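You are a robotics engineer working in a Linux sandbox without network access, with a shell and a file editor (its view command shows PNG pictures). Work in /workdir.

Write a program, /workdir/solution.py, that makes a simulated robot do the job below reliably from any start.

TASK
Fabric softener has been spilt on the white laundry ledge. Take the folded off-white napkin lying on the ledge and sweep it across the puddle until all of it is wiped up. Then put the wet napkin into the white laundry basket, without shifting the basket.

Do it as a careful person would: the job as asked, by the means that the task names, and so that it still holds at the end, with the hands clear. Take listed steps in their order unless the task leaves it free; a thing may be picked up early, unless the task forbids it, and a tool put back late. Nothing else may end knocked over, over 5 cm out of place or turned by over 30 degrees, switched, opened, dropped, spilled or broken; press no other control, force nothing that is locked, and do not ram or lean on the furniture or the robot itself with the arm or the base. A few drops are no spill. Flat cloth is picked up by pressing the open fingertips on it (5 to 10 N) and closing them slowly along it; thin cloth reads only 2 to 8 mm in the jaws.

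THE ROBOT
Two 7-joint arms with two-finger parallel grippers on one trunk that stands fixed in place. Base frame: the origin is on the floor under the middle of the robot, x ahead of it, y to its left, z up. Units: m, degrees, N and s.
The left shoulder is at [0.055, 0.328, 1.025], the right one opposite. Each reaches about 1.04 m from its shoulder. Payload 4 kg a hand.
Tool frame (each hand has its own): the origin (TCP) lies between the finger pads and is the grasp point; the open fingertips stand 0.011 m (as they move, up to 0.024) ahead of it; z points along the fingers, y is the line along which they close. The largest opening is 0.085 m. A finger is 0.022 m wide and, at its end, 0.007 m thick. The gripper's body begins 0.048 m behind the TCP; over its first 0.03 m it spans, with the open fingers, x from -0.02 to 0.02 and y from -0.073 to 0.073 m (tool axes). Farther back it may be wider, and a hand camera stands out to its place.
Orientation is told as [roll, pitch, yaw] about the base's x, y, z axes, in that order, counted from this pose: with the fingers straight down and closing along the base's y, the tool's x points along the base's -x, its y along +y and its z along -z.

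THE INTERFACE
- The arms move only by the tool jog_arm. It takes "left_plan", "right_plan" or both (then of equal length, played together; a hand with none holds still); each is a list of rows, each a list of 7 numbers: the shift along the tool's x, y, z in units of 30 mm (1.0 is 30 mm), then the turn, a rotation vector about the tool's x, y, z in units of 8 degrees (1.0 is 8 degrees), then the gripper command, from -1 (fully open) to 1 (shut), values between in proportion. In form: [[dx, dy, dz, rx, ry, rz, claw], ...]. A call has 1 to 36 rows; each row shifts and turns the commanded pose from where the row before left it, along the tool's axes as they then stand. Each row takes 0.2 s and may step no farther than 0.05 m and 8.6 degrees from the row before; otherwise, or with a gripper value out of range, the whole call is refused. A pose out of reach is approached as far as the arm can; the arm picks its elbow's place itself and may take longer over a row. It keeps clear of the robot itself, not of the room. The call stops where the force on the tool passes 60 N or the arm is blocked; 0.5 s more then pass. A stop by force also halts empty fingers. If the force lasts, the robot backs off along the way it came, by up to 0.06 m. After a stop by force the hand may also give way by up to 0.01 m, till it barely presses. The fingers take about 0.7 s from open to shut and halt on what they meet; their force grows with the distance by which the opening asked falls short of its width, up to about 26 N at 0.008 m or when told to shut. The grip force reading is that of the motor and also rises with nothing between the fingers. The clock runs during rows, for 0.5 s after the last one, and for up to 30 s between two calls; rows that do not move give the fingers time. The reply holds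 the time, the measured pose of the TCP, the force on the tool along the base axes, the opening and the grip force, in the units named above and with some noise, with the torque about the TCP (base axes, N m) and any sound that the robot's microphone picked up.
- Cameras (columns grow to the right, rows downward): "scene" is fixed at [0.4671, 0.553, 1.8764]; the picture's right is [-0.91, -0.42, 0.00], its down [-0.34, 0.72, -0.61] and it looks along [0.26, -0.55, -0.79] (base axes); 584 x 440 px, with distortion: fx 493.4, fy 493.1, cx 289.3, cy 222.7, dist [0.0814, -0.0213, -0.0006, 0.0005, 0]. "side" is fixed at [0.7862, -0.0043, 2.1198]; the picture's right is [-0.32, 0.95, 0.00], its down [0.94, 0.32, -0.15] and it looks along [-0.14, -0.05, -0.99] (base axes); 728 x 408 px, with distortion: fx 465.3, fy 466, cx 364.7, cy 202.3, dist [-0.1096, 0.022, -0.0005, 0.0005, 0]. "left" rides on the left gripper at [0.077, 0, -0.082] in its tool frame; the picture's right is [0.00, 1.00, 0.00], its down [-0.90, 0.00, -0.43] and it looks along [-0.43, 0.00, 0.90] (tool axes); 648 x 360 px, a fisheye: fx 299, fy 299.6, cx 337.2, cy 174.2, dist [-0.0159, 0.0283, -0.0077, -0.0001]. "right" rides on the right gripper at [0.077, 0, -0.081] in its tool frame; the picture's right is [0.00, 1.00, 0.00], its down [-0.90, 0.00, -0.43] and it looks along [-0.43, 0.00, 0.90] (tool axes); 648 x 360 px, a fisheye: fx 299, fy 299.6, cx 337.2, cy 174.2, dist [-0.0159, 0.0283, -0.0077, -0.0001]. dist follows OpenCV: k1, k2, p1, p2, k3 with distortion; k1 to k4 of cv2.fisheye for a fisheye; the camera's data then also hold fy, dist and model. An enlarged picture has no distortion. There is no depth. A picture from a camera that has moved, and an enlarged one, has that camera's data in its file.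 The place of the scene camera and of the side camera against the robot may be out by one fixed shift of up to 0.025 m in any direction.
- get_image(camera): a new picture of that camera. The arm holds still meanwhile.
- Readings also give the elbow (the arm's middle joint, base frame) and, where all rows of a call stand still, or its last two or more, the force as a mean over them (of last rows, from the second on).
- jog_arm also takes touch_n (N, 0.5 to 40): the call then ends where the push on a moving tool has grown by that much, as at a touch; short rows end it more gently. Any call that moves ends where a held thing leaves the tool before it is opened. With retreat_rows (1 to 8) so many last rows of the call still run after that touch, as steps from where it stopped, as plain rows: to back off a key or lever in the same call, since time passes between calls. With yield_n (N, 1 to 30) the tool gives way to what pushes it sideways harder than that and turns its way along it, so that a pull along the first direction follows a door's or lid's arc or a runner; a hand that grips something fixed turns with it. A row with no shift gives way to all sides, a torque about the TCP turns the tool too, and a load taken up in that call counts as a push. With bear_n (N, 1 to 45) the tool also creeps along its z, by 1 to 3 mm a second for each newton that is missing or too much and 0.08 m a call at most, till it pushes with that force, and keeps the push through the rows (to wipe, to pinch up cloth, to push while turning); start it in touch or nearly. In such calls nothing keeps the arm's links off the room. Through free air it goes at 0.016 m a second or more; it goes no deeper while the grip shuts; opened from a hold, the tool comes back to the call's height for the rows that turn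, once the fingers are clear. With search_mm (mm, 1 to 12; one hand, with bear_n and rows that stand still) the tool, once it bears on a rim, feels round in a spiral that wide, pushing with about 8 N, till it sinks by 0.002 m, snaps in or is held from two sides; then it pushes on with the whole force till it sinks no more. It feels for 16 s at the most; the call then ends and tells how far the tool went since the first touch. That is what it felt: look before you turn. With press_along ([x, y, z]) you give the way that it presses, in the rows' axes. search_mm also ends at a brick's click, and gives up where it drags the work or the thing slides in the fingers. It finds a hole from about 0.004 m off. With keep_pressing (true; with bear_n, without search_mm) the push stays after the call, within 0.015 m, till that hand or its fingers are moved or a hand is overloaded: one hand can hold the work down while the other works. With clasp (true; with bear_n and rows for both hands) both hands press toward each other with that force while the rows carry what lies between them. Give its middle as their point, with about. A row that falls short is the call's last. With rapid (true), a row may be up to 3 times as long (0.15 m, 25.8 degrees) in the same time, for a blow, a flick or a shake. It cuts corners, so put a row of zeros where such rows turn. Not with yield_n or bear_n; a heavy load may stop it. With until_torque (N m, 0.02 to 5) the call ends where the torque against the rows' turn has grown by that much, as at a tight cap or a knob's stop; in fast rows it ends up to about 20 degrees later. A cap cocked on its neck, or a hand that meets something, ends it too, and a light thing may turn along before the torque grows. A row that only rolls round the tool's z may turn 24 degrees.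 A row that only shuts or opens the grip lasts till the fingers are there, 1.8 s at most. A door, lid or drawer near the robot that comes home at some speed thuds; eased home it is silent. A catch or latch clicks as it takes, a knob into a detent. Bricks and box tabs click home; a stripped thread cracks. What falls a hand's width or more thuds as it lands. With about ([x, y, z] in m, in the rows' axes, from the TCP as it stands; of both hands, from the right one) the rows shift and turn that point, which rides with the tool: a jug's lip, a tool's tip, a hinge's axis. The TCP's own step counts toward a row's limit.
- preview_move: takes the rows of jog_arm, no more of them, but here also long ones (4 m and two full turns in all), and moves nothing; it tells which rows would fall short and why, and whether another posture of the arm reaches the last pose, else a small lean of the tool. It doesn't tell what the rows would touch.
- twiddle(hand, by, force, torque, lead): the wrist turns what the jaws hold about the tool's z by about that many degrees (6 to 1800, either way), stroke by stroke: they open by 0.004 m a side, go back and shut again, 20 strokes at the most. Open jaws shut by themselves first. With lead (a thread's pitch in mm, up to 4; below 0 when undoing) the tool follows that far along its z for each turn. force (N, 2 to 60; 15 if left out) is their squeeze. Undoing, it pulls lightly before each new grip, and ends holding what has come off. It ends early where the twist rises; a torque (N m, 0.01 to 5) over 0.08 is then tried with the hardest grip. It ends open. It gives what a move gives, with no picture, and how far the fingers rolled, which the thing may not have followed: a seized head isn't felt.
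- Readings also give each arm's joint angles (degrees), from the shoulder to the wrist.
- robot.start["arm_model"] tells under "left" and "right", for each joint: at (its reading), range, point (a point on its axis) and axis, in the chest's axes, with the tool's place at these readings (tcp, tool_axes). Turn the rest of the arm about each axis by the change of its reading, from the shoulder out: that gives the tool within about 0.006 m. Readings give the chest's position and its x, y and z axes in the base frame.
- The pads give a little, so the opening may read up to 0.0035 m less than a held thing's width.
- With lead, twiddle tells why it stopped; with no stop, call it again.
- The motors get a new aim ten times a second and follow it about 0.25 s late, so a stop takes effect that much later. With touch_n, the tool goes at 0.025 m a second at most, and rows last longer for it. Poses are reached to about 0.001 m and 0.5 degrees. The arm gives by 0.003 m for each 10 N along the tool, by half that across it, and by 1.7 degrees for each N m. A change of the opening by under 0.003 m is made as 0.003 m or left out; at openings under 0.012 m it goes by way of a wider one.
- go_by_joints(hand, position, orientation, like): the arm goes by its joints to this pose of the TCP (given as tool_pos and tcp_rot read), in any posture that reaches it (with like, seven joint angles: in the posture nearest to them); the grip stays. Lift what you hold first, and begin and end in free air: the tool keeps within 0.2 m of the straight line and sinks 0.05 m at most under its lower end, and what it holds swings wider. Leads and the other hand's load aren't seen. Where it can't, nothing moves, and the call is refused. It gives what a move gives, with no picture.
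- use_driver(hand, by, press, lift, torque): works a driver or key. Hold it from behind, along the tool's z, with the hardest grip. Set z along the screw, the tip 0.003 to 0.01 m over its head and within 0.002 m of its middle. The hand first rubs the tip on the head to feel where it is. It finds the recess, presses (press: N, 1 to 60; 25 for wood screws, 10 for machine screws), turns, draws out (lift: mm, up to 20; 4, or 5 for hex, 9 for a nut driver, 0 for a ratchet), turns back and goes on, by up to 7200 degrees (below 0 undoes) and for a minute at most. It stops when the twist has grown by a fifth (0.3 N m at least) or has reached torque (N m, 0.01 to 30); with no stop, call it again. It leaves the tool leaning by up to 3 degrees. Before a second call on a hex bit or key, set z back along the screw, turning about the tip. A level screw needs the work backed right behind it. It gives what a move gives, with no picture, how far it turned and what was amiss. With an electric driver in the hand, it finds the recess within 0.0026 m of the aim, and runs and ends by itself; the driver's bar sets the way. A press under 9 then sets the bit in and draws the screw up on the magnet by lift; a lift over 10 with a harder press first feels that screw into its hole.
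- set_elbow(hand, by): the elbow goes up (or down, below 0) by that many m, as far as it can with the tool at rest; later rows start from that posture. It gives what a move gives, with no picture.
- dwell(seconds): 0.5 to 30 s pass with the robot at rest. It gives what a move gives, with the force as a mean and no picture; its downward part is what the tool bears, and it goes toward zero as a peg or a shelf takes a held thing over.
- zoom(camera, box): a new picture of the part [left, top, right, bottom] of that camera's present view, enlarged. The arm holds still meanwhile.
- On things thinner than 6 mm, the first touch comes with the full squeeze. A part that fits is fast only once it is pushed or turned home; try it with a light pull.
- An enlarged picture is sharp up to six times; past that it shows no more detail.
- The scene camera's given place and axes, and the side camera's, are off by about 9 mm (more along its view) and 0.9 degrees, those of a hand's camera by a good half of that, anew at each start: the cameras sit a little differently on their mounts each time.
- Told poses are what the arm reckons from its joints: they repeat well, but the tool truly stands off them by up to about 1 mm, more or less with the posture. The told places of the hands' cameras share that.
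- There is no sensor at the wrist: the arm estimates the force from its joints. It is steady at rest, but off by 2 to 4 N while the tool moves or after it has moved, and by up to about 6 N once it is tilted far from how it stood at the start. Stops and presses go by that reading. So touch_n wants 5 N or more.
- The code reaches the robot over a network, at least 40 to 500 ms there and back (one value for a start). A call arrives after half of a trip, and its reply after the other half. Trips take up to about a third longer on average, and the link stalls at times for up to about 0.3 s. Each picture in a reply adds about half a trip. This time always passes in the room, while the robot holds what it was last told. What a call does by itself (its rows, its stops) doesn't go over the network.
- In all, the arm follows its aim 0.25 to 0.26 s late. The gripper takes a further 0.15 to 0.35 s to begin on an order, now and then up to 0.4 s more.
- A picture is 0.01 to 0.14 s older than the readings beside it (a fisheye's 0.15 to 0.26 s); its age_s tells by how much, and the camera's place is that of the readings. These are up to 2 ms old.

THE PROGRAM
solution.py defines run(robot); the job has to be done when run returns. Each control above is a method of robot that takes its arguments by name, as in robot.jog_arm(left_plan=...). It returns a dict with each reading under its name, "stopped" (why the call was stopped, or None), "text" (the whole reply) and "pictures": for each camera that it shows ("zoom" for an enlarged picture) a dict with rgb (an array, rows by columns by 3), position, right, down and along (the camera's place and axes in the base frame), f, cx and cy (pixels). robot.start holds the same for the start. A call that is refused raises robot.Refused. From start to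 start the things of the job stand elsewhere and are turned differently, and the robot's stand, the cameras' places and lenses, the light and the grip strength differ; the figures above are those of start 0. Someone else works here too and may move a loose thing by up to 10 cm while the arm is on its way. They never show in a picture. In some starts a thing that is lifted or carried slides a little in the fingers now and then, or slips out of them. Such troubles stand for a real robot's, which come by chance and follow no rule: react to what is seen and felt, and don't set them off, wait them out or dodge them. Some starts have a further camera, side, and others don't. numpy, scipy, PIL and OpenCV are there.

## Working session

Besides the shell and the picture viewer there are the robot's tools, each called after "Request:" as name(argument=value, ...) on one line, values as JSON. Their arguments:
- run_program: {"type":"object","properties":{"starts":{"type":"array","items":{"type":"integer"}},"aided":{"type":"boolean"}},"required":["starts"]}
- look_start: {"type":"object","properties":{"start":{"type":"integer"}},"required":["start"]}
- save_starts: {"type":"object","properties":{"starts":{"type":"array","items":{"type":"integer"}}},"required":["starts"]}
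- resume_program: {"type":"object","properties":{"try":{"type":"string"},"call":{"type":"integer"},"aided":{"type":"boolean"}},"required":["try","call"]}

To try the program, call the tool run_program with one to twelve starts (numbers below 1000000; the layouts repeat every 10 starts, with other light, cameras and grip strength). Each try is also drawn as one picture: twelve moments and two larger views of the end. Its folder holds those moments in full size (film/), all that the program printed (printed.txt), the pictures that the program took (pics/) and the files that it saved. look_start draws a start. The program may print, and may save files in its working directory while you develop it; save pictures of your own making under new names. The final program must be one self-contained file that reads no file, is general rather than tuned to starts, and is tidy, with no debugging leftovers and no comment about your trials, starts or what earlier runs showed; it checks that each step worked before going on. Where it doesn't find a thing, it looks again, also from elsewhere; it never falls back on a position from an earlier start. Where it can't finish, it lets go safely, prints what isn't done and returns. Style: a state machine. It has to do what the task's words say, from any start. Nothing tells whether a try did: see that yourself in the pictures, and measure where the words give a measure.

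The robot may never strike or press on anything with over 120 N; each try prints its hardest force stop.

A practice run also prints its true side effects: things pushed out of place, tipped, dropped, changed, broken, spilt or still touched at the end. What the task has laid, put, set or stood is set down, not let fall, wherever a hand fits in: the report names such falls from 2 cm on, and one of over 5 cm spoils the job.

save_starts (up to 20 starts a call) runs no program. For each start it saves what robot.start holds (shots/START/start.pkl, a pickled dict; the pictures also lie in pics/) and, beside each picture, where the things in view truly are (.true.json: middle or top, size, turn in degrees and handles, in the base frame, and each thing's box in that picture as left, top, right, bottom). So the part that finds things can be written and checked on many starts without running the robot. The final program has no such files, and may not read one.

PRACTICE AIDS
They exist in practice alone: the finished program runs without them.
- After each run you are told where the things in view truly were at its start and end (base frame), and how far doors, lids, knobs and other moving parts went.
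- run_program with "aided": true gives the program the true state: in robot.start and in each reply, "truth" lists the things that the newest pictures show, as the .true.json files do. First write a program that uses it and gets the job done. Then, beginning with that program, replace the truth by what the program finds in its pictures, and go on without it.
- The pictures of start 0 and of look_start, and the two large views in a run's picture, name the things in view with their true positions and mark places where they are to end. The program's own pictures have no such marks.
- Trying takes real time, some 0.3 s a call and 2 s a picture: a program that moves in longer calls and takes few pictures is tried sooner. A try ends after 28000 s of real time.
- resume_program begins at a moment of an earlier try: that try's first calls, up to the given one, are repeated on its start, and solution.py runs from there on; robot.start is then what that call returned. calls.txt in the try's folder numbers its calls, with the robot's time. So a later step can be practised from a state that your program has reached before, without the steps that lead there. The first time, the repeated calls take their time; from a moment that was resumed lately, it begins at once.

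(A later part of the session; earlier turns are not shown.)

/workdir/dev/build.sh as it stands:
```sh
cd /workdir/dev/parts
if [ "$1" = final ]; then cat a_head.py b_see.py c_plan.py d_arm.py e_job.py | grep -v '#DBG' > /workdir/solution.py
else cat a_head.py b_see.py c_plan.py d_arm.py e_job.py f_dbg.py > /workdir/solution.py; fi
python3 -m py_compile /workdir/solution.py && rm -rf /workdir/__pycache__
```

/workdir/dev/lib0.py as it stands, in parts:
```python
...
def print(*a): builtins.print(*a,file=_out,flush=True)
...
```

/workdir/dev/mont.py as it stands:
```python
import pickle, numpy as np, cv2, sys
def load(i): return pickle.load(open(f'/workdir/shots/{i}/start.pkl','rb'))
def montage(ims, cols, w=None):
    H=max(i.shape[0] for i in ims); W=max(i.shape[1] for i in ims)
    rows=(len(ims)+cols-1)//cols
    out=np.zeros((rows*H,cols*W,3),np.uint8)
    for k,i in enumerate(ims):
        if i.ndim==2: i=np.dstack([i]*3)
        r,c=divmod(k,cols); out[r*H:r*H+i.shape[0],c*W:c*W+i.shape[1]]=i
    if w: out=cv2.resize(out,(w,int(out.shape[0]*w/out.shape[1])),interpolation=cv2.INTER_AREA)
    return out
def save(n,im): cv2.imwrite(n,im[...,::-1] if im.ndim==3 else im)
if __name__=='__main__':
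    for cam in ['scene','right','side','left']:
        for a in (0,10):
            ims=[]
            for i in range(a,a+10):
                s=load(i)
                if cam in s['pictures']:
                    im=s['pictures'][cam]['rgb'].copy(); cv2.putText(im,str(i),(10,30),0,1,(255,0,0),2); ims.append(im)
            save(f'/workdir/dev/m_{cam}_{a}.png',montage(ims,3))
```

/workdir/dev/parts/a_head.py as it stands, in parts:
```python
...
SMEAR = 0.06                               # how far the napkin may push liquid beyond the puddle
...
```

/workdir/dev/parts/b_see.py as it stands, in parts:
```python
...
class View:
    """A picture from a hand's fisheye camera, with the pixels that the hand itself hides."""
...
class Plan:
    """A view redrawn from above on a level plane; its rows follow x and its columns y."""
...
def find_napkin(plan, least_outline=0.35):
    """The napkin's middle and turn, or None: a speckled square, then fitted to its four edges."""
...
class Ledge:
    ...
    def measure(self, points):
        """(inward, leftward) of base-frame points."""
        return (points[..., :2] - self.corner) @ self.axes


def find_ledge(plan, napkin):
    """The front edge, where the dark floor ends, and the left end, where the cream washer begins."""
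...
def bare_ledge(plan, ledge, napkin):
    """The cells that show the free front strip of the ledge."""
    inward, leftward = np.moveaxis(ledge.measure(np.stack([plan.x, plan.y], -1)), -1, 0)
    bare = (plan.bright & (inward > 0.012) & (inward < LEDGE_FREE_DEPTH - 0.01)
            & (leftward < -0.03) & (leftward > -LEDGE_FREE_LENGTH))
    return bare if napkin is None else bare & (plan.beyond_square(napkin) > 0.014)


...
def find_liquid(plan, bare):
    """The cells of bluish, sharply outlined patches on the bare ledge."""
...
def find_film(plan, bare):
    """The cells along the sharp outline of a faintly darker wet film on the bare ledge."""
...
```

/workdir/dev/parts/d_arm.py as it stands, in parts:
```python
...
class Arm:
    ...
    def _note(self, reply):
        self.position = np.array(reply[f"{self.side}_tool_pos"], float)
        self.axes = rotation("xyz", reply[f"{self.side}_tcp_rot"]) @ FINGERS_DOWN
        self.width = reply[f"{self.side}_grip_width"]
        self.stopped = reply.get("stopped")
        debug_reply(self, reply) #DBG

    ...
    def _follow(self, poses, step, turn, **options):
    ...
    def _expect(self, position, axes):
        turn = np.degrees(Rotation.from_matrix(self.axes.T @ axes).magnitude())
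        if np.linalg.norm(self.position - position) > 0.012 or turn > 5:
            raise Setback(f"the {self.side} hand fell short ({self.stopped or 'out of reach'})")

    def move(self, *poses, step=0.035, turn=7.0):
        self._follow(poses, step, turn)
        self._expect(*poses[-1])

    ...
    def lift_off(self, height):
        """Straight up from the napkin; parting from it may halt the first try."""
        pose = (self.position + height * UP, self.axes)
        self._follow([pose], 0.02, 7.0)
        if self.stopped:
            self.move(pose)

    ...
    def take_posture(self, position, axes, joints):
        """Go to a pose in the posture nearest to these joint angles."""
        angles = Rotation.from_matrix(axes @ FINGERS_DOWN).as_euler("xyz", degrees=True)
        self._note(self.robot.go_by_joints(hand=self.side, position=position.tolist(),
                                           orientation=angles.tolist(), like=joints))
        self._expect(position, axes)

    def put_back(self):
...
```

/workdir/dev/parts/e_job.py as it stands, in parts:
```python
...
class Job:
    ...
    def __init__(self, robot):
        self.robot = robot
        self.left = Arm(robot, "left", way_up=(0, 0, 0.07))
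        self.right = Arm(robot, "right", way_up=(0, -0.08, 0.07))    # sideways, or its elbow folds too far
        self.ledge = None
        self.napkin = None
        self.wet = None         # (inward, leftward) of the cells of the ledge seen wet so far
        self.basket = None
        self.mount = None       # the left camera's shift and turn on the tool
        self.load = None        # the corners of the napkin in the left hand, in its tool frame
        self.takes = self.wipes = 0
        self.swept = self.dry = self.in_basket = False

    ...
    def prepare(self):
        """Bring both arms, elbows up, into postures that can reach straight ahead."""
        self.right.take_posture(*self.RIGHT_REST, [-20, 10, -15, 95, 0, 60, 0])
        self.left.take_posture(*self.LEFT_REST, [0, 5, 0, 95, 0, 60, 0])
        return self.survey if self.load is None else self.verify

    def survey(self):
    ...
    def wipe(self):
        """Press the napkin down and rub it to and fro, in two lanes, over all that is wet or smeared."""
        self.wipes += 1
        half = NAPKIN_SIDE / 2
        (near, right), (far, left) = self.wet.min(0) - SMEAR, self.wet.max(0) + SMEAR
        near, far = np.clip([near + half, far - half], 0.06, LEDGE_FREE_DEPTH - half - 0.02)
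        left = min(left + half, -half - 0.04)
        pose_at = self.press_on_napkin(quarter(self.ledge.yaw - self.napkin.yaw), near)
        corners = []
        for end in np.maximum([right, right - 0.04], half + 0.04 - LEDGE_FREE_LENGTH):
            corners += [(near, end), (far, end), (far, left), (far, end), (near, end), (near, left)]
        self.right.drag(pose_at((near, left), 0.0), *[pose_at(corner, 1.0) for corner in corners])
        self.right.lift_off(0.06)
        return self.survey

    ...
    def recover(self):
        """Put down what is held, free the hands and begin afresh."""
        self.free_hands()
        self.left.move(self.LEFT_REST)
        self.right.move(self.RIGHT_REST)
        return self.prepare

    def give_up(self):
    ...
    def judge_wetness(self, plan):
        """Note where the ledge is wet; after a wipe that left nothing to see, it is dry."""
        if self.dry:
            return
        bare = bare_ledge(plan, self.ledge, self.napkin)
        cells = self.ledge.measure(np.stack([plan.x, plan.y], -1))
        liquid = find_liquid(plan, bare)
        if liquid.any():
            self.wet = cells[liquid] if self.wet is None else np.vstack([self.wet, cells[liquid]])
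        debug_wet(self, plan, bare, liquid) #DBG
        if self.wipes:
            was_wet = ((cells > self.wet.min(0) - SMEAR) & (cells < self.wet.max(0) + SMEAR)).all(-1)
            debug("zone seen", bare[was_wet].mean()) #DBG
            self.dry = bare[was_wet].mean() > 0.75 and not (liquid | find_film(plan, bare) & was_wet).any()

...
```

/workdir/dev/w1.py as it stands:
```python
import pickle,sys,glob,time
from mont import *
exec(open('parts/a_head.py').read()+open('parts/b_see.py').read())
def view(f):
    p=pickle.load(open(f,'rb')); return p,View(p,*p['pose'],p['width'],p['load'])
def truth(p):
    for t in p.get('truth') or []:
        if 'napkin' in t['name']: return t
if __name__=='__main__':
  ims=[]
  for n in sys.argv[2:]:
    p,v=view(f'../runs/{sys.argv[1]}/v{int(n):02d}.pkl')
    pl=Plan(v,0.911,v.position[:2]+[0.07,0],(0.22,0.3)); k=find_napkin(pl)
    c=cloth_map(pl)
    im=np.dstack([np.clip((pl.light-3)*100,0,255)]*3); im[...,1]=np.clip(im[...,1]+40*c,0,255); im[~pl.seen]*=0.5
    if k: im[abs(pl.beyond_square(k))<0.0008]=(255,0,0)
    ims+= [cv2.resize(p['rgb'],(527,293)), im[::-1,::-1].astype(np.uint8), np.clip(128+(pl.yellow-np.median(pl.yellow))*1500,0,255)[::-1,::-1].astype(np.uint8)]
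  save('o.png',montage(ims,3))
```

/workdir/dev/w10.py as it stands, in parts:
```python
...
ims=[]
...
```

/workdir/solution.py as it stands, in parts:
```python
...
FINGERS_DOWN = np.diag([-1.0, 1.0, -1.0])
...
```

```bash
cd /workdir/dev/parts; python3 - <<'E'
def sub(f,a,b):
    s=open(f).read(); assert s.count(a)==1,(f,a,s.count(a)); open(f,'w').write(s.replace(a,b))
J='e_job.py'
sub('d_arm.py','''        """Go to a pose in the posture nearest to these joint angles."""
        angles = Rotation.from_matrix(axes @ FINGERS_DOWN).as_euler("xyz", degrees=True)
        self._note(self.robot.go_by_joints(hand=self.side, position=position.tolist(),
                                           orientation=angles.tolist(), like=joints))
        self._expect(position, axes)
''','''        """Go to a pose in the posture nearest to these joint angles, or else in the present one."""
        angles = Rotation.from_matrix(axes @ FINGERS_DOWN).as_euler("xyz", degrees=True)
        for _ in range(3):
            try:
                self._note(self.robot.go_by_joints(hand=self.side, position=position.tolist(),
                                                   orientation=angles.tolist(), like=joints))
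                break
            except self.robot.Refused as refusal:
                print(f"The {self.side} arm could not change its posture: {refusal}")
        else:
            self._follow([(position, axes)], 0.035, 7.0)
        self._expect(position, axes)
''')
sub(J,'''        return self.survey if self.load is None else self.verify
''','''        return self.survey
''')
sub(J,'''        self.right.move(self.RIGHT_REST)
        return self.prepare
''','''        self.right.move(self.RIGHT_REST)
        return self.prepare if self.load is None else self.verify
''')
sub(J,'''        self.load = None
        return self.survey
''','''        self.load = None
        return self.prepare
''')
sub(J,'''        self.swept = self.dry = self.in_basket = False''','''        self.swept = self.wiped = self.dry = self.in_basket = False''')
sub(J,'''for corner in corners])
        self.right.lift_off(0.06)''','''for corner in corners])
        self.wiped = True
        self.right.lift_off(0.06)''')
sub(J,'''        if self.wipes:
''','''        if self.wiped:
''')
sub(J,'after a wipe that left nothing to see','after a whole wipe that left nothing to see')
sub(J,'''"""Put down what is held, free the hands and begin afresh."""''','''"""Put down what is held and free the hands; a napkin lost on the way may lie in the basket."""''')
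E
cd /workdir; sh dev/build.sh final; grep -c -i "debug\|dbg\|truth\|pickle" solution.py; awk '{ if (length($0)>110) print FNR": "length($0) }' solution.py; cp solution.py dev/final_v2.py; diff dev/final_v1.py solution.py; md5sum solution.py
```

```text
0
594c594
<         """Go to a pose in the posture nearest to these joint angles."""
---
>         """Go to a pose in the posture nearest to these joint angles, or else in the present one."""
596,597c596,604
<         self._note(self.robot.go_by_joints(hand=self.side, position=position.tolist(),
<                                            orientation=angles.tolist(), like=joints))
---
>         for _ in range(3):
>             try:
>                 self._note(self.robot.go_by_joints(hand=self.side, position=position.tolist(),
>                                                    orientation=angles.tolist(), like=joints))
>                 break
>             except self.robot.Refused as refusal:
>                 print(f"The {self.side} arm could not change its posture: {refusal}")
>         else:
>             self._follow([(position, axes)], 0.035, 7.0)
645c652
<         self.swept = self.dry = self.in_basket = False
---
>         self.swept = self.wiped = self.dry = self.in_basket = False
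667c674
<         return self.survey if self.load is None else self.verify
---
>         return self.survey
732a740
>         self.wiped = True
817c825
<         return self.survey
---
>         return self.prepare
822c830
<         """Put down what is held, free the hands and begin afresh."""
---
>         """Put down what is held and free the hands; a napkin lost on the way may lie in the basket."""
826c834
<         return self.prepare
---
>         return self.prepare if self.load is None else self.verify
862c870
<         """Note where the ledge is wet; after a wipe that left nothing to see, it is dry."""
---
>         """Note where the ledge is wet; after a whole wipe that left nothing to see, it is dry."""
870c878
<         if self.wipes:
---
>         if self.wiped:
0c6a2357b3b31b093507e18415bc6791  solution.py
```

Request:
run_program(starts=[2010,3121,4232,5343,6454,7565,8676,9787,10898,11909], aided=false)

```text
start 2010: the program ran to its end; ended at 203 s after 77 calls; force stops 0; side effects: none; picture: runs/021_start2010/film.png
truly, at the start (base frame, m): folded napkin middle [0.726, -0.221, 0.907], turned -101.0 degrees; white laundry basket top [0.835, 0.185, 0.937], turned -90.0 degrees; washer program button middle [0.489, 0.331, 0.888], slid to -0.0 (shut 0.0, open 0.003); washer water level button middle [0.489, 0.276, 0.888], slid to -0.0 (shut 0.0, open 0.003); washer start button middle [0.489, 0.09, 0.888], slid to -0.0 (shut 0.0, open 0.003); washer power button middle [0.489, 0.035, 0.888], slid to -0.0 (shut 0.0, open 0.003)
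truly, at the end (base frame, m): folded napkin middle [0.808, 0.196, 0.944], turned -92.0 degrees; white laundry basket top [0.835, 0.185, 0.937], turned -90.0 degrees; folded jute bag middle [0.814, -0.871, 1.114], turned -90.0 degrees; dryer heat dial middle [0.728, -0.548, 1.486], turned to 0.0 degrees (shut -50.0, open 50.0); paisley shopping bag middle [0.88, -0.839, 1.095], turned -90.0 degrees; folded jute bag middle [0.874, -0.871, 1.121], turned -90.0 degrees; right switch on the ledge power point middle [0.7, -0.983, 1.099], turned to -10.0 degrees (shut -10.0, open 10.0); dryer timer dial middle [0.728, -0.471, 1.486], turned to 0.0 degrees (shut 0.0, open 240.0); washer program button middle [0.489, 0.331, 0.888], slid to -0.0 (shut 0.0, open 0.003); washer water level button middle [0.489, 0.276, 0.888], slid to -0.0 (shut 0.0, open 0.003); folded jute bag middle [0.934, -0.871, 1.109], turned -90.0 degrees
truly, parts that move: washer program button slides from 0 (shut) to 3 (open) mm: -0 at the start, -0 to -0 on the way, -0 at the end; washer water level button slides from 0 (shut) to 3 (open) mm: -0 at the start, -0 to -0 on the way, -0 at the end; washer start button slides from 0 (shut) to 3 (open) mm: -0 at the start, -0 to -0 on the way, -0 at the end; washer power button slides from 0 (shut) to 3 (open) mm: -0 at the start, -0 to -0 on the way, -0 at the end; dryer timer dial turns from 0 (shut) to 240 (open) degrees: 0 at the start, 0 to 0 on the way, 0 at the end; dryer heat dial turns from -50 (shut) to 50 (open) degrees: 0 at the start, 0 to 0 on the way, 0 at the end; washing machine lid turns from 0 (shut) to 100 (open) degrees: -0 at the start, -0 to -0 on the way, -0 at the end; right switch on the ledge power point turns from -10 (shut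) to 10 (open) degrees: -10 at the start, -10 to -10 on the way, -10 at the end
Done: the puddle is wiped up and the napkin lies in the basket.

start 3121: the program ran to its end; ended at 204 s after 77 calls; force stops 0; side effects: none; picture: runs/021_start3121/film.png
truly, at the start (base frame, m): folded napkin middle [0.741, -0.206, 0.907], turned -5.0 degrees; white laundry basket top [0.835, 0.235, 0.937], turned -90.0 degrees; washer water level button middle [0.489, 0.326, 0.888], slid to -0.0 (shut 0.0, open 0.003); washer program button middle [0.489, 0.381, 0.888], slid to -0.0 (shut 0.0, open 0.003); washer start button middle [0.489, 0.14, 0.888], slid to -0.0 (shut 0.0, open 0.003); washer power button middle [0.489, 0.085, 0.888], slid to -0.0 (shut 0.0, open 0.003)
truly, at the end (base frame, m): folded napkin middle [0.808, 0.245, 0.944], turned -2.0 degrees; white laundry basket top [0.835, 0.235, 0.937], turned -90.0 degrees; folded jute bag middle [0.814, -0.821, 1.114], turned -90.0 degrees; dryer heat dial middle [0.728, -0.498, 1.486], turned to 0.0 degrees (shut -50.0, open 50.0); paisley shopping bag middle [0.88, -0.789, 1.095], turned -90.0 degrees; folded jute bag middle [0.874, -0.821, 1.121], turned -90.0 degrees; right switch on the ledge power point middle [0.7, -0.933, 1.099], turned to -10.0 degrees (shut -10.0, open 10.0); dryer timer dial middle [0.728, -0.421, 1.486], turned to 0.0 degrees (shut 0.0, open 240.0); washer water level button middle [0.489, 0.326, 0.888], slid to -0.0 (shut 0.0, open 0.003); washer program button middle [0.489, 0.381, 0.888], slid to -0.0 (shut 0.0, open 0.003); folded jute bag middle [0.934, -0.821, 1.109], turned -90.0 degrees
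truly, parts that move: washer water level button slides from 0 (shut) to 3 (open) mm: -0 at the start, -0 to -0 on the way, -0 at the end; washer program button slides from 0 (shut) to 3 (open) mm: -0 at the start, -0 to -0 on the way, -0 at the end; washer start button slides from 0 (shut) to 3 (open) mm: -0 at the start, -0 to -0 on the way, -0 at the end; washer power button slides from 0 (shut) to 3 (open) mm: -0 at the start, -0 to -0 on the way, -0 at the end; dryer timer dial turns from 0 (shut) to 240 (open) degrees: 0 at the start, 0 to 0 on the way, 0 at the end; dryer heat dial turns from -50 (shut) to 50 (open) degrees: 0 at the start, 0 to 0 on the way, 0 at the end; washing machine lid turns from 0 (shut) to 100 (open) degrees: -0 at the start, -0 to -0 on the way, -0 at the end; hot washing machine tap turns from 0 (shut) to 180 (open) degrees: 180 at the start, 180 to 180 on the way, 180 at the end
Done: the puddle is wiped up and the napkin lies in the basket.

start 4232: the program ran to its end; ended at 443 s after 131 calls; force stops 0; side effects: none; picture: runs/021_start4232/film.png
truly, at the start (base frame, m): folded napkin middle [0.783, -0.319, 0.907], turned 83.0 degrees; white laundry basket top [0.835, 0.135, 0.937], turned -90.0 degrees; washer program button middle [0.489, 0.281, 0.888], slid to -0.0 (shut 0.0, open 0.003); washer water level button middle [0.489, 0.226, 0.888], slid to -0.0 (shut 0.0, open 0.003); washer start button middle [0.489, 0.04, 0.888], slid to -0.0 (shut 0.0, open 0.003); washer power button middle [0.489, -0.015, 0.888], slid to -0.0 (shut 0.0, open 0.003)
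truly, at the end (base frame, m): folded napkin middle [0.808, 0.146, 0.944], turned 88.0 degrees; white laundry basket top [0.835, 0.135, 0.937], turned -90.0 degrees; folded jute bag middle [0.814, -0.921, 1.114], turned -90.0 degrees; dryer heat dial middle [0.728, -0.598, 1.486], turned to 0.0 degrees (shut -50.0, open 50.0); paisley shopping bag middle [0.88, -0.889, 1.095], turned -90.0 degrees; folded jute bag middle [0.874, -0.921, 1.121], turned -90.0 degrees; dryer timer dial middle [0.728, -0.521, 1.486], turned to 0.0 degrees (shut 0.0, open 240.0); washer program button middle [0.489, 0.281, 0.888], slid to -0.0 (shut 0.0, open 0.003); washer water level button middle [0.489, 0.226, 0.888], slid to -0.0 (shut 0.0, open 0.003); folded jute bag middle [0.934, -0.921, 1.109], turned -90.0 degrees
truly, parts that move: washer program button slides from 0 (shut) to 3 (open) mm: -0 at the start, -0 to -0 on the way, -0 at the end; washer water level button slides from 0 (shut) to 3 (open) mm: -0 at the start, -0 to -0 on the way, -0 at the end; washer start button slides from 0 (shut) to 3 (open) mm: -0 at the start, -0 to -0 on the way, -0 at the end; washer power button slides from 0 (shut) to 3 (open) mm: -0 at the start, -0 to -0 on the way, -0 at the end; dryer timer dial turns from 0 (shut) to 240 (open) degrees: 0 at the start, 0 to 0 on the way, 0 at the end; dryer heat dial turns from -50 (shut) to 50 (open) degrees: 0 at the start, 0 to 0 on the way, 0 at the end; washing machine lid turns from 0 (shut) to 100 (open) degrees: -0 at the start, -0 to -0 on the way, -0 at the end; hot washing machine tap turns from 0 (shut) to 180 (open) degrees: 180 at the start, 180 to 180 on the way, 180 at the end
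Done: the puddle is wiped up and the napkin lies in the basket.

start 5343: the program ran to its end; ended at 202 s after 77 calls; force stops 0; side effects: none; picture: runs/021_start5343/film.png
truly, at the start (base frame, m): folded napkin middle [0.752, -0.303, 0.907], turned -25.0 degrees; white laundry basket top [0.835, 0.135, 0.937], turned -90.0 degrees; washer program button middle [0.489, 0.281, 0.888], slid to -0.0 (shut 0.0, open 0.003); washer water level button middle [0.489, 0.226, 0.888], slid to -0.0 (shut 0.0, open 0.003); washer start button middle [0.489, 0.04, 0.888], slid to -0.0 (shut 0.0, open 0.003); washer power button middle [0.489, -0.015, 0.888], slid to -0.0 (shut 0.0, open 0.003)
truly, at the end (base frame, m): folded napkin middle [0.808, 0.143, 0.944], turned -3.0 degrees; white laundry basket top [0.835, 0.135, 0.937], turned -90.0 degrees; folded jute bag middle [0.814, -0.921, 1.114], turned -90.0 degrees; paisley shopping bag middle [0.88, -0.889, 1.095], turned -90.0 degrees; folded jute bag middle [0.874, -0.921, 1.121], turned -90.0 degrees; washer program button middle [0.489, 0.281, 0.888], slid to -0.0 (shut 0.0, open 0.003); folded jute bag middle [0.934, -0.921, 1.109], turned -90.0 degrees
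truly, parts that move: washer program button slides from 0 (shut) to 3 (open) mm: -0 at the start, -0 to -0 on the way, -0 at the end; washer water level button slides from 0 (shut) to 3 (open) mm: -0 at the start, -0 to -0 on the way, -0 at the end; washer start button slides from 0 (shut) to 3 (open) mm: -0 at the start, -0 to -0 on the way, -0 at the end; washer power button slides from 0 (shut) to 3 (open) mm: -0 at the start, -0 to -0 on the way, -0 at the end; washing machine lid turns from 0 (shut) to 100 (open) degrees: -0 at the start, -0 to -0 on the way, -0 at the end; right switch on the ledge power point turns from -10 (shut) to 10 (open) degrees: -10 at the start, -10 to -10 on the way, -10 at the end; hot washing machine tap turns from 0 (shut) to 180 (open) degrees: 180 at the start, 180 to 180 on the way, 180 at the end; cold washing machine tap turns from 0 (shut) to 180 (open) degrees: 180 at the start, 180 to 180 on the way, 180 at the end
Done: the puddle is wiped up and the napkin lies in the basket.

start 6454: the program ran to its end; ended at 201 s after 77 calls; force stops 0; side effects: none; picture: runs/021_start6454/film.png
truly, at the start (base frame, m): folded napkin middle [0.757, -0.254, 0.907], turned 84.0 degrees; white laundry basket top [0.835, 0.185, 0.937], turned -90.0 degrees; washer program button middle [0.489, 0.331, 0.888], slid to -0.0 (shut 0.0, open 0.003); washer water level button middle [0.489, 0.276, 0.888], slid to -0.0 (shut 0.0, open 0.003); washer start button middle [0.489, 0.09, 0.888], slid to -0.0 (shut 0.0, open 0.003); washer power button middle [0.489, 0.035, 0.888], slid to -0.0 (shut 0.0, open 0.003)
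truly, at the end (base frame, m): folded napkin middle [0.809, 0.192, 0.944], turned 88.0 degrees; white laundry basket top [0.835, 0.185, 0.937], turned -90.0 degrees; folded jute bag middle [0.814, -0.871, 1.114], turned -90.0 degrees; dryer heat dial middle [0.728, -0.548, 1.486], turned to 0.0 degrees (shut -50.0, open 50.0); paisley shopping bag middle [0.88, -0.839, 1.095], turned -90.0 degrees; folded jute bag middle [0.874, -0.871, 1.121], turned -90.0 degrees; right switch on the ledge power point middle [0.7, -0.983, 1.099], turned to -10.0 degrees (shut -10.0, open 10.0); dryer timer dial middle [0.728, -0.471, 1.486], turned to 0.0 degrees (shut 0.0, open 240.0); washer program button middle [0.489, 0.331, 0.888], slid to -0.0 (shut 0.0, open 0.003); washer water level button middle [0.489, 0.276, 0.888], slid to -0.0 (shut 0.0, open 0.003); folded jute bag middle [0.934, -0.871, 1.109], turned -90.0 degrees
truly, parts that move: washer program button slides from 0 (shut) to 3 (open) mm: -0 at the start, -0 to -0 on the way, -0 at the end; washer water level button slides from 0 (shut) to 3 (open) mm: -0 at the start, -0 to -0 on the way, -0 at the end; washer start button slides from 0 (shut) to 3 (open) mm: -0 at the start, -0 to -0 on the way, -0 at the end; washer power button slides from 0 (shut) to 3 (open) mm: -0 at the start, -0 to -0 on the way, -0 at the end; dryer timer dial turns from 0 (shut) to 240 (open) degrees: 0 at the start, 0 to 0 on the way, 0 at the end; dryer heat dial turns from -50 (shut) to 50 (open) degrees: 0 at the start, 0 to 0 on the way, 0 at the end; washing machine lid turns from 0 (shut) to 100 (open) degrees: -0 at the start, -0 to -0 on the way, -0 at the end; right switch on the ledge power point turns from -10 (shut)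 to 10 (open) degrees: -10 at the start, -10 to -10 on the way, -10 at the end
Done: the puddle is wiped up and the napkin lies in the basket.

start 7565: the program ran to its end; ended at 292 s after 104 calls; force stops 0; side effects: none; picture: runs/021_start7565/film.png
truly, at the start (base frame, m): folded napkin middle [0.848, -0.259, 0.907], turned -94.0 degrees; white laundry basket top [0.885, 0.135, 0.937], turned -90.0 degrees; washer program button middle [0.539, 0.281, 0.888], slid to -0.0 (shut 0.0, open 0.003); washer water level button middle [0.539, 0.226, 0.888], slid to -0.0 (shut 0.0, open 0.003); washer start button middle [0.539, 0.04, 0.888], slid to -0.0 (shut 0.0, open 0.003); washer power button middle [0.539, -0.015, 0.888], slid to -0.0 (shut 0.0, open 0.003)
truly, at the end (base frame, m): folded napkin middle [0.891, 0.186, 0.944], turned -87.0 degrees; white laundry basket top [0.885, 0.135, 0.937], turned -90.0 degrees; washer program button middle [0.539, 0.281, 0.888], slid to -0.0 (shut 0.0, open 0.003); washer water level button middle [0.539, 0.226, 0.888], slid to -0.0 (shut 0.0, open 0.003); washer power button middle [0.539, -0.015, 0.888], slid to -0.0 (shut 0.0, open 0.003)
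truly, parts that move: washer program button slides from 0 (shut) to 3 (open) mm: -0 at the start, -0 to -0 on the way, -0 at the end; washer water level button slides from 0 (shut) to 3 (open) mm: -0 at the start, -0 to -0 on the way, -0 at the end; washer start button slides from 0 (shut) to 3 (open) mm: -0 at the start, -0 to -0 on the way, -0 at the end; washer power button slides from 0 (shut) to 3 (open) mm: -0 at the start, -0 to -0 on the way, -0 at the end; dryer timer dial turns from 0 (shut) to 240 (open) degrees: 0 at the start, 0 to 0 on the way, 0 at the end; washing machine lid turns from 0 (shut) to 100 (open) degrees: -0 at the start, -0 to -0 on the way, -0 at the end; cold washing machine tap turns from 0 (shut) to 180 (open) degrees: 180 at the start, 180 to 180 on the way, 180 at the end; dryer heat dial turns from -50 (shut) to 50 (open) degrees: 0 at the start, 0 to 0 on the way, 0 at the end
Setback in the step 'wipe': the right hand fell short (out of reach)
Setback in the step 'set_down': the napkin left the left hand
Done: the puddle is wiped up and the napkin lies in the basket.

start 8676: the program ran to its end; ended at 208 s after 85 calls; force stops 0; side effects: none; picture: runs/021_start8676/film.png
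truly, at the start (base frame, m): folded napkin middle [0.783, -0.203, 0.907], turned -180.0 degrees; washer program button middle [0.489, 0.331, 0.888], slid to -0.0 (shut 0.0, open 0.003); washer water level button middle [0.489, 0.276, 0.888], slid to -0.0 (shut 0.0, open 0.003); washer start button middle [0.489, 0.09, 0.888], slid to -0.0 (shut 0.0, open 0.003); washer power button middle [0.489, 0.035, 0.888], slid to -0.0 (shut 0.0, open 0.003)
truly, at the end (base frame, m): folded napkin middle [0.809, 0.192, 0.944], turned 178.0 degrees; white laundry basket top [0.835, 0.185, 0.937], turned -90.0 degrees; folded jute bag middle [0.814, -0.871, 1.114], turned -90.0 degrees; dryer heat dial middle [0.728, -0.548, 1.486], turned to 0.0 degrees (shut -50.0, open 50.0); paisley shopping bag middle [0.88, -0.839, 1.095], turned -90.0 degrees; folded jute bag middle [0.874, -0.871, 1.121], turned -90.0 degrees; dryer timer dial middle [0.728, -0.471, 1.486], turned to 0.0 degrees (shut 0.0, open 240.0); washer program button middle [0.489, 0.331, 0.888], slid to -0.0 (shut 0.0, open 0.003); washer water level button middle [0.489, 0.276, 0.888], slid to -0.0 (shut 0.0, open 0.003); folded jute bag middle [0.934, -0.871, 1.109], turned -90.0 degrees
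truly, parts that move: washer program button slides from 0 (shut) to 3 (open) mm: -0 at the start, -0 to -0 on the way, -0 at the end; washer water level button slides from 0 (shut) to 3 (open) mm: -0 at the start, -0 to -0 on the way, -0 at the end; washer start button slides from 0 (shut) to 3 (open) mm: -0 at the start, -0 to -0 on the way, -0 at the end; washer power button slides from 0 (shut) to 3 (open) mm: -0 at the start, -0 to -0 on the way, -0 at the end; dryer timer dial turns from 0 (shut) to 240 (open) degrees: 0 at the start, 0 to 0 on the way, 0 at the end; dryer heat dial turns from -50 (shut) to 50 (open) degrees: 0 at the start, 0 to 0 on the way, 0 at the end; washing machine lid turns from 0 (shut) to 100 (open) degrees: -0 at the start, -0 to -0 on the way, -0 at the end; cold washing machine tap turns from 0 (shut) to 180 (open) degrees: 180 at the start, 180 to 180 on the way, 180 at the end
Done: the puddle is wiped up and the napkin lies in the basket.

start 9787: the program ran to its end; ended at 208 s after 77 calls; force stops 0; side effects: none; picture: runs/021_start9787/film.png
truly, at the start (base frame, m): folded napkin middle [0.794, -0.194, 0.907], turned -179.0 degrees; white laundry basket top [0.835, 0.285, 0.937], turned -90.0 degrees; washer water level button middle [0.489, 0.376, 0.888], slid to -0.0 (shut 0.0, open 0.003); washer program button middle [0.489, 0.431, 0.888], slid to -0.0 (shut 0.0, open 0.003); washer start button middle [0.489, 0.19, 0.888], slid to -0.0 (shut 0.0, open 0.003); washer power button middle [0.489, 0.135, 0.888], slid to -0.0 (shut 0.0, open 0.003)
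truly, at the end (base frame, m): folded napkin middle [0.81, 0.289, 0.944], turned 178.0 degrees; white laundry basket top [0.835, 0.285, 0.937], turned -90.0 degrees; folded jute bag middle [0.814, -0.771, 1.114], turned -90.0 degrees; paisley shopping bag middle [0.88, -0.739, 1.095], turned -90.0 degrees; folded jute bag middle [0.874, -0.771, 1.121], turned -90.0 degrees; right switch on the ledge power point middle [0.7, -0.883, 1.099], turned to -10.0 degrees (shut -10.0, open 10.0); dryer timer dial middle [0.728, -0.371, 1.486], turned to 0.0 degrees (shut 0.0, open 240.0); washer water level button middle [0.489, 0.376, 0.888], slid to -0.0 (shut 0.0, open 0.003); folded jute bag middle [0.934, -0.771, 1.109], turned -90.0 degrees; washer program button middle [0.489, 0.431, 0.888], slid to -0.0 (shut 0.0, open 0.003); washer start button middle [0.489, 0.19, 0.888], slid to -0.0 (shut 0.0, open 0.003)
truly, parts that move: washer water level button slides from 0 (shut) to 3 (open) mm: -0 at the start, -0 to -0 on the way, -0 at the end; washer program button slides from 0 (shut) to 3 (open) mm: -0 at the start, -0 to -0 on the way, -0 at the end; washer start button slides from 0 (shut) to 3 (open) mm: -0 at the start, -0 to -0 on the way, -0 at the end; washer power button slides from 0 (shut) to 3 (open) mm: -0 at the start, -0 to -0 on the way, -0 at the end; dryer timer dial turns from 0 (shut) to 240 (open) degrees: 0 at the start, 0 to 0 on the way, 0 at the end; washing machine lid turns from 0 (shut) to 100 (open) degrees: -0 at the start, -0 to -0 on the way, -0 at the end; hot washing machine tap turns from 0 (shut) to 180 (open) degrees: 180 at the start, 180 to 180 on the way, 180 at the end; cold washing machine tap turns from 0 (shut) to 180 (open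) degrees: 180 at the start, 180 to 180 on the way, 180 at the end
Done: the puddle is wiped up and the napkin lies in the basket.

start 10898: the program ran to its end; ended at 199 s after 77 calls; force stops 0; side effects: none; picture: runs/021_start10898/film.png
truly, at the start (base frame, m): folded napkin middle [0.784, -0.204, 0.907], turned 164.0 degrees; white laundry basket top [0.885, 0.235, 0.937], turned -90.0 degrees; washer water level button middle [0.539, 0.326, 0.888], slid to -0.0 (shut 0.0, open 0.003); washer program button middle [0.539, 0.381, 0.888], slid to -0.0 (shut 0.0, open 0.003); washer start button middle [0.539, 0.14, 0.888], slid to -0.0 (shut 0.0, open 0.003); washer power button middle [0.539, 0.085, 0.888], slid to -0.0 (shut 0.0, open 0.003)
truly, at the end (base frame, m): folded napkin middle [0.868, 0.255, 0.944], turned -177.0 degrees; white laundry basket top [0.885, 0.235, 0.937], turned -90.0 degrees; folded jute bag middle [0.864, -0.821, 1.114], turned -90.0 degrees; dryer heat dial middle [0.778, -0.498, 1.486], turned to 0.0 degrees (shut -50.0, open 50.0); paisley shopping bag middle [0.93, -0.789, 1.095], turned -90.0 degrees; folded jute bag middle [0.924, -0.821, 1.121], turned -90.0 degrees; right switch on the ledge power point middle [0.75, -0.933, 1.099], turned to -10.0 degrees (shut -10.0, open 10.0); dryer timer dial middle [0.778, -0.421, 1.486], turned to 0.0 degrees (shut 0.0, open 240.0); folded jute bag middle [0.984, -0.821, 1.109], turned -90.0 degrees; washer water level button middle [0.539, 0.326, 0.888], slid to -0.0 (shut 0.0, open 0.003); washer program button middle [0.539, 0.381, 0.888], slid to -0.0 (shut 0.0, open 0.003)
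truly, parts that move: washer water level button slides from 0 (shut) to 3 (open) mm: -0 at the start, -0 to -0 on the way, -0 at the end; washer program button slides from 0 (shut) to 3 (open) mm: -0 at the start, -0 to -0 on the way, -0 at the end; washer start button slides from 0 (shut) to 3 (open) mm: -0 at the start, -0 to -0 on the way, -0 at the end; washer power button slides from 0 (shut) to 3 (open) mm: -0 at the start, -0 to -0 on the way, -0 at the end; dryer timer dial turns from 0 (shut) to 240 (open) degrees: 0 at the start, 0 to 0 on the way, 0 at the end; dryer heat dial turns from -50 (shut) to 50 (open) degrees: 0 at the start, 0 to 0 on the way, 0 at the end; washing machine lid turns from 0 (shut) to 100 (open) degrees: -0 at the start, -0 to -0 on the way, -0 at the end; hot washing machine tap turns from 0 (shut) to 180 (open) degrees: 180 at the start, 180 to 180 on the way, 180 at the end
Done: the puddle is wiped up and the napkin lies in the basket.

start 11909: the program ran to its end; ended at 213 s after 78 calls; force stops 0; side effects: none; picture: runs/021_start11909/film.png
truly, at the start (base frame, m): folded napkin middle [0.787, -0.237, 0.907], turned -28.0 degrees; white laundry basket top [0.885, 0.185, 0.937], turned -90.0 degrees; washer program button middle [0.539, 0.331, 0.888], slid to -0.0 (shut 0.0, open 0.003); washer water level button middle [0.539, 0.276, 0.888], slid to -0.0 (shut 0.0, open 0.003); washer start button middle [0.539, 0.09, 0.888], slid to -0.0 (shut 0.0, open 0.003); washer power button middle [0.539, 0.035, 0.888], slid to -0.0 (shut 0.0, open 0.003)
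truly, at the end (base frame, m): folded napkin middle [0.867, 0.21, 0.944], turned -1.0 degrees; white laundry basket top [0.885, 0.185, 0.937], turned -90.0 degrees; folded jute bag middle [0.864, -0.871, 1.114], turned -90.0 degrees; dryer heat dial middle [0.778, -0.548, 1.486], turned to 0.0 degrees (shut -50.0, open 50.0); paisley shopping bag middle [0.93, -0.839, 1.095], turned -90.0 degrees; folded jute bag middle [0.924, -0.871, 1.121], turned -90.0 degrees; dryer timer dial middle [0.778, -0.471, 1.486], turned to 0.0 degrees (shut 0.0, open 240.0); right switch on the ledge power point middle [0.75, -0.983, 1.099], turned to -10.0 degrees (shut -10.0, open 10.0); washer program button middle [0.539, 0.331, 0.888], slid to -0.0 (shut 0.0, open 0.003); washer water level button middle [0.539, 0.276, 0.888], slid to -0.0 (shut 0.0, open 0.003); folded jute bag middle [0.984, -0.871, 1.109], turned -90.0 degrees
truly, parts that move: washer program button slides from 0 (shut) to 3 (open) mm: -0 at the start, -0 to -0 on the way, -0 at the end; washer water level button slides from 0 (shut) to 3 (open) mm: -0 at the start, -0 to -0 on the way, -0 at the end; washer start button slides from 0 (shut) to 3 (open) mm: -0 at the start, -0 to -0 on the way, -0 at the end; washer power button slides from 0 (shut) to 3 (open) mm: -0 at the start, -0 to -0 on the way, -0 at the end; dryer timer dial turns from 0 (shut) to 240 (open) degrees: 0 at the start, 0 to 0 on the way, 0 at the end; dryer heat dial turns from -50 (shut) to 50 (open) degrees: 0 at the start, 0 to 0 on the way, 0 at the end; washing machine lid turns from 0 (shut) to 100 (open) degrees: -0 at the start, -0 to -0 on the way, -0 at the end; hot washing machine tap turns from 0 (shut) to 180 (open) degrees: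 180 at the start, 180 to 180 on the way, 180 at the end
Done: the puddle is wiped up and the napkin lies in the basket.
```

```bash
cd /workdir/dev; python3 w10.py 021; cp o.png o1.png; cat > w11.py <<'E'
from w1 import *
import json
from PIL import Image
def load(f):
    p=json.load(open(f)); p['rgb']=np.array(Image.open(f[:-4]+'png').convert('RGB'))
    r,d,a=(np.array(p[k]) for k in('right','down','along'))
    axes=np.stack([r,d,a],1)@np.array([[0,1,0],[-0.903,0,-0.43],[-0.43,0,0.903]])
    pos=np.array(p['position'])-axes@[0.077,0,-0.081]
    return p,View(p,pos,axes,0.085),pos
run=sys.argv[1]; ims=[]; wet=None; L=None
for f in sorted(glob.glob(f'../runs/{run}/pics/*_right.json'))[1:]:
    p,v,pos=load(f)
    if pos[2]<1.1: continue
    k=find_napkin(Plan(v,0.911,v.position[:2]+[0.07,0],(0.22,0.42)))
    pl=Plan(v,0.9,v.position[:2]+[0.07,0],(0.22,0.42)); L=find_ledge(pl,k) or L
    bare=bare_ledge(pl,L,k); cells=L.measure(np.stack([pl.x,pl.y],-1)); liq=find_liquid(pl,bare); film=find_film(pl,bare)
    if liq.any(): wet=cells[liq] if wet is None else np.vstack([wet,cells[liq]])
    zone=((cells>wet.min(0)-SMEAR)&(cells<wet.max(0)+SMEAR)).all(-1)
    print(f[-14:],pos.round(3),None if k is None else L.measure(k.centre).round(3),'corner',L.corner.round(3),'liq',liq.sum(),'film',(film&zone).sum(),'seen %.2f'%bare[zone].mean(),'wet',wet.min(0).round(3),wet.max(0).round(3))
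    im=np.dstack([np.clip(128+find_film.dbg[1]*12000,0,255)]*3); im[film&zone]=(255,0,0); im[liq]=(0,0,255); im[~zone]*=0.7
    ims.append(im[::-1,::-1].astype(np.uint8))
save('o.png',montage(ims,3))
E
python3 w11.py 021_start7565; cp o.png o2.png; python3 w11.py 021_start4232; sed -n 28,50p ../runs/021_start7565/calls.txt
```

```text
006_right.json [ 0.601 -0.329  1.161] [ 0.146 -0.104] corner [ 0.704 -0.152] liq 3770 film 1739 seen 0.99 wet [ 0.069 -0.406] [ 0.166 -0.288]
027_right.json [ 0.655 -0.392  1.15 ] [ 0.056 -0.143] corner [ 0.706 -0.159] liq 3819 film 1678 seen 0.91 wet [ 0.067 -0.406] [ 0.166 -0.28 ]
047_right.json [ 0.657 -0.399  1.15 ] [ 0.06  -0.146] corner [ 0.706 -0.159] liq 189 film 579 seen 0.82 wet [ 0.067 -0.411] [ 0.189 -0.28 ]
073_right.json [ 0.656 -0.4    1.15 ] [ 0.102 -0.489] corner [ 0.706 -0.159] liq 0 film 0 seen 0.64 wet [ 0.067 -0.411] [ 0.189 -0.28 ]
094_right.json [ 0.659 -0.397  1.15 ] [ 0.092 -0.14 ] corner [ 0.706 -0.159] liq 0 film 0 seen 0.83 wet [ 0.067 -0.411] [ 0.189 -0.28 ]
105_right.json [ 0.658 -0.399  1.15 ] [ 0.035 -0.209] corner [ 0.706 -0.159] liq 0 film 0 seen 0.71 wet [ 0.067 -0.411] [ 0.189 -0.28 ]
119_right.json [ 0.657 -0.658  1.15 ] [ 0.035 -0.209] corner [ 0.706 -0.159] liq 0 film 0 seen 0.72 wet [ 0.067 -0.411] [ 0.189 -0.28 ]
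006_right.json [ 0.599 -0.329  1.16 ] [ 0.134 -0.16 ] corner [ 0.656 -0.163] liq 4079 film 1864 seen 0.89 wet [ 0.072 -0.416] [ 0.171 -0.293]
017_right.json [ 0.602 -0.401  1.15 ] [ 0.057 -0.145] corner [ 0.653 -0.162] liq 4156 film 1949 seen 0.93 wet [ 0.071 -0.416] [ 0.171 -0.291]
037_right.json [ 0.602 -0.401  1.15 ] [ 0.055 -0.146] corner [ 0.657 -0.16 ] liq 184 film 587 seen 0.83 wet [ 0.071 -0.42 ] [ 0.196 -0.291]
060_right.json [ 0.605 -0.399  1.15 ] [ 0.095 -0.148] corner [ 0.652 -0.162] liq 0 film 9 seen 0.83 wet [ 0.071 -0.42 ] [ 0.196 -0.291]
090_right.json [ 0.602 -0.4    1.15 ] [ 0.088 -0.149] corner [ 0.655 -0.161] liq 0 film 7 seen 0.83 wet [ 0.071 -0.42 ] [ 0.196 -0.291]
109_right.json [ 0.603 -0.4    1.15 ] [ 0.094 -0.143] corner [ 0.653 -0.162] liq 0 film 6 seen 0.84 wet [ 0.071 -0.42 ] [ 0.196 -0.291]
128_right.json [ 0.601 -0.401  1.151] [ 0.093 -0.155] corner [ 0.654 -0.16 ] liq 0 film 0 seen 0.81 wet [ 0.071 -0.42 ] [ 0.196 -0.291]
137_right.json [ 0.603 -0.399  1.151] [ 0.036 -0.21 ] corner [ 0.653 -0.161] liq 0 film 0 seen 0.72 wet [ 0.071 -0.42 ] [ 0.196 -0.291]
151_right.json [ 0.602 -0.66   1.151] [ 0.036 -0.2  ] corner [ 0.653 -0.161] liq 0 film 0 seen 0.74 wet [ 0.071 -0.42 ] [ 0.196 -0.291]
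28 56.9 s jog_arm
29 63.5 s jog_arm
30 69.5 s jog_arm
31 72.0 s jog_arm
32 74.4 s jog_arm
33 78.1 s jog_arm
34 80.0 s jog_arm
35 80.2 s get_image
36 83.5 s jog_arm
37 83.8 s get_image
38 86.4 s jog_arm
39 88.2 s jog_arm
40 88.7 s get_image
41 97.0 s jog_arm
42 105.0 s jog_arm
43 113.0 s jog_arm
44 121.1 s jog_arm
45 124.5 s jog_arm
46 128.3 s jog_arm
47 129.3 s jog_arm
48 130.3 s jog_arm
49 135.0 s jog_arm
50 136.6 s go_by_joints
```

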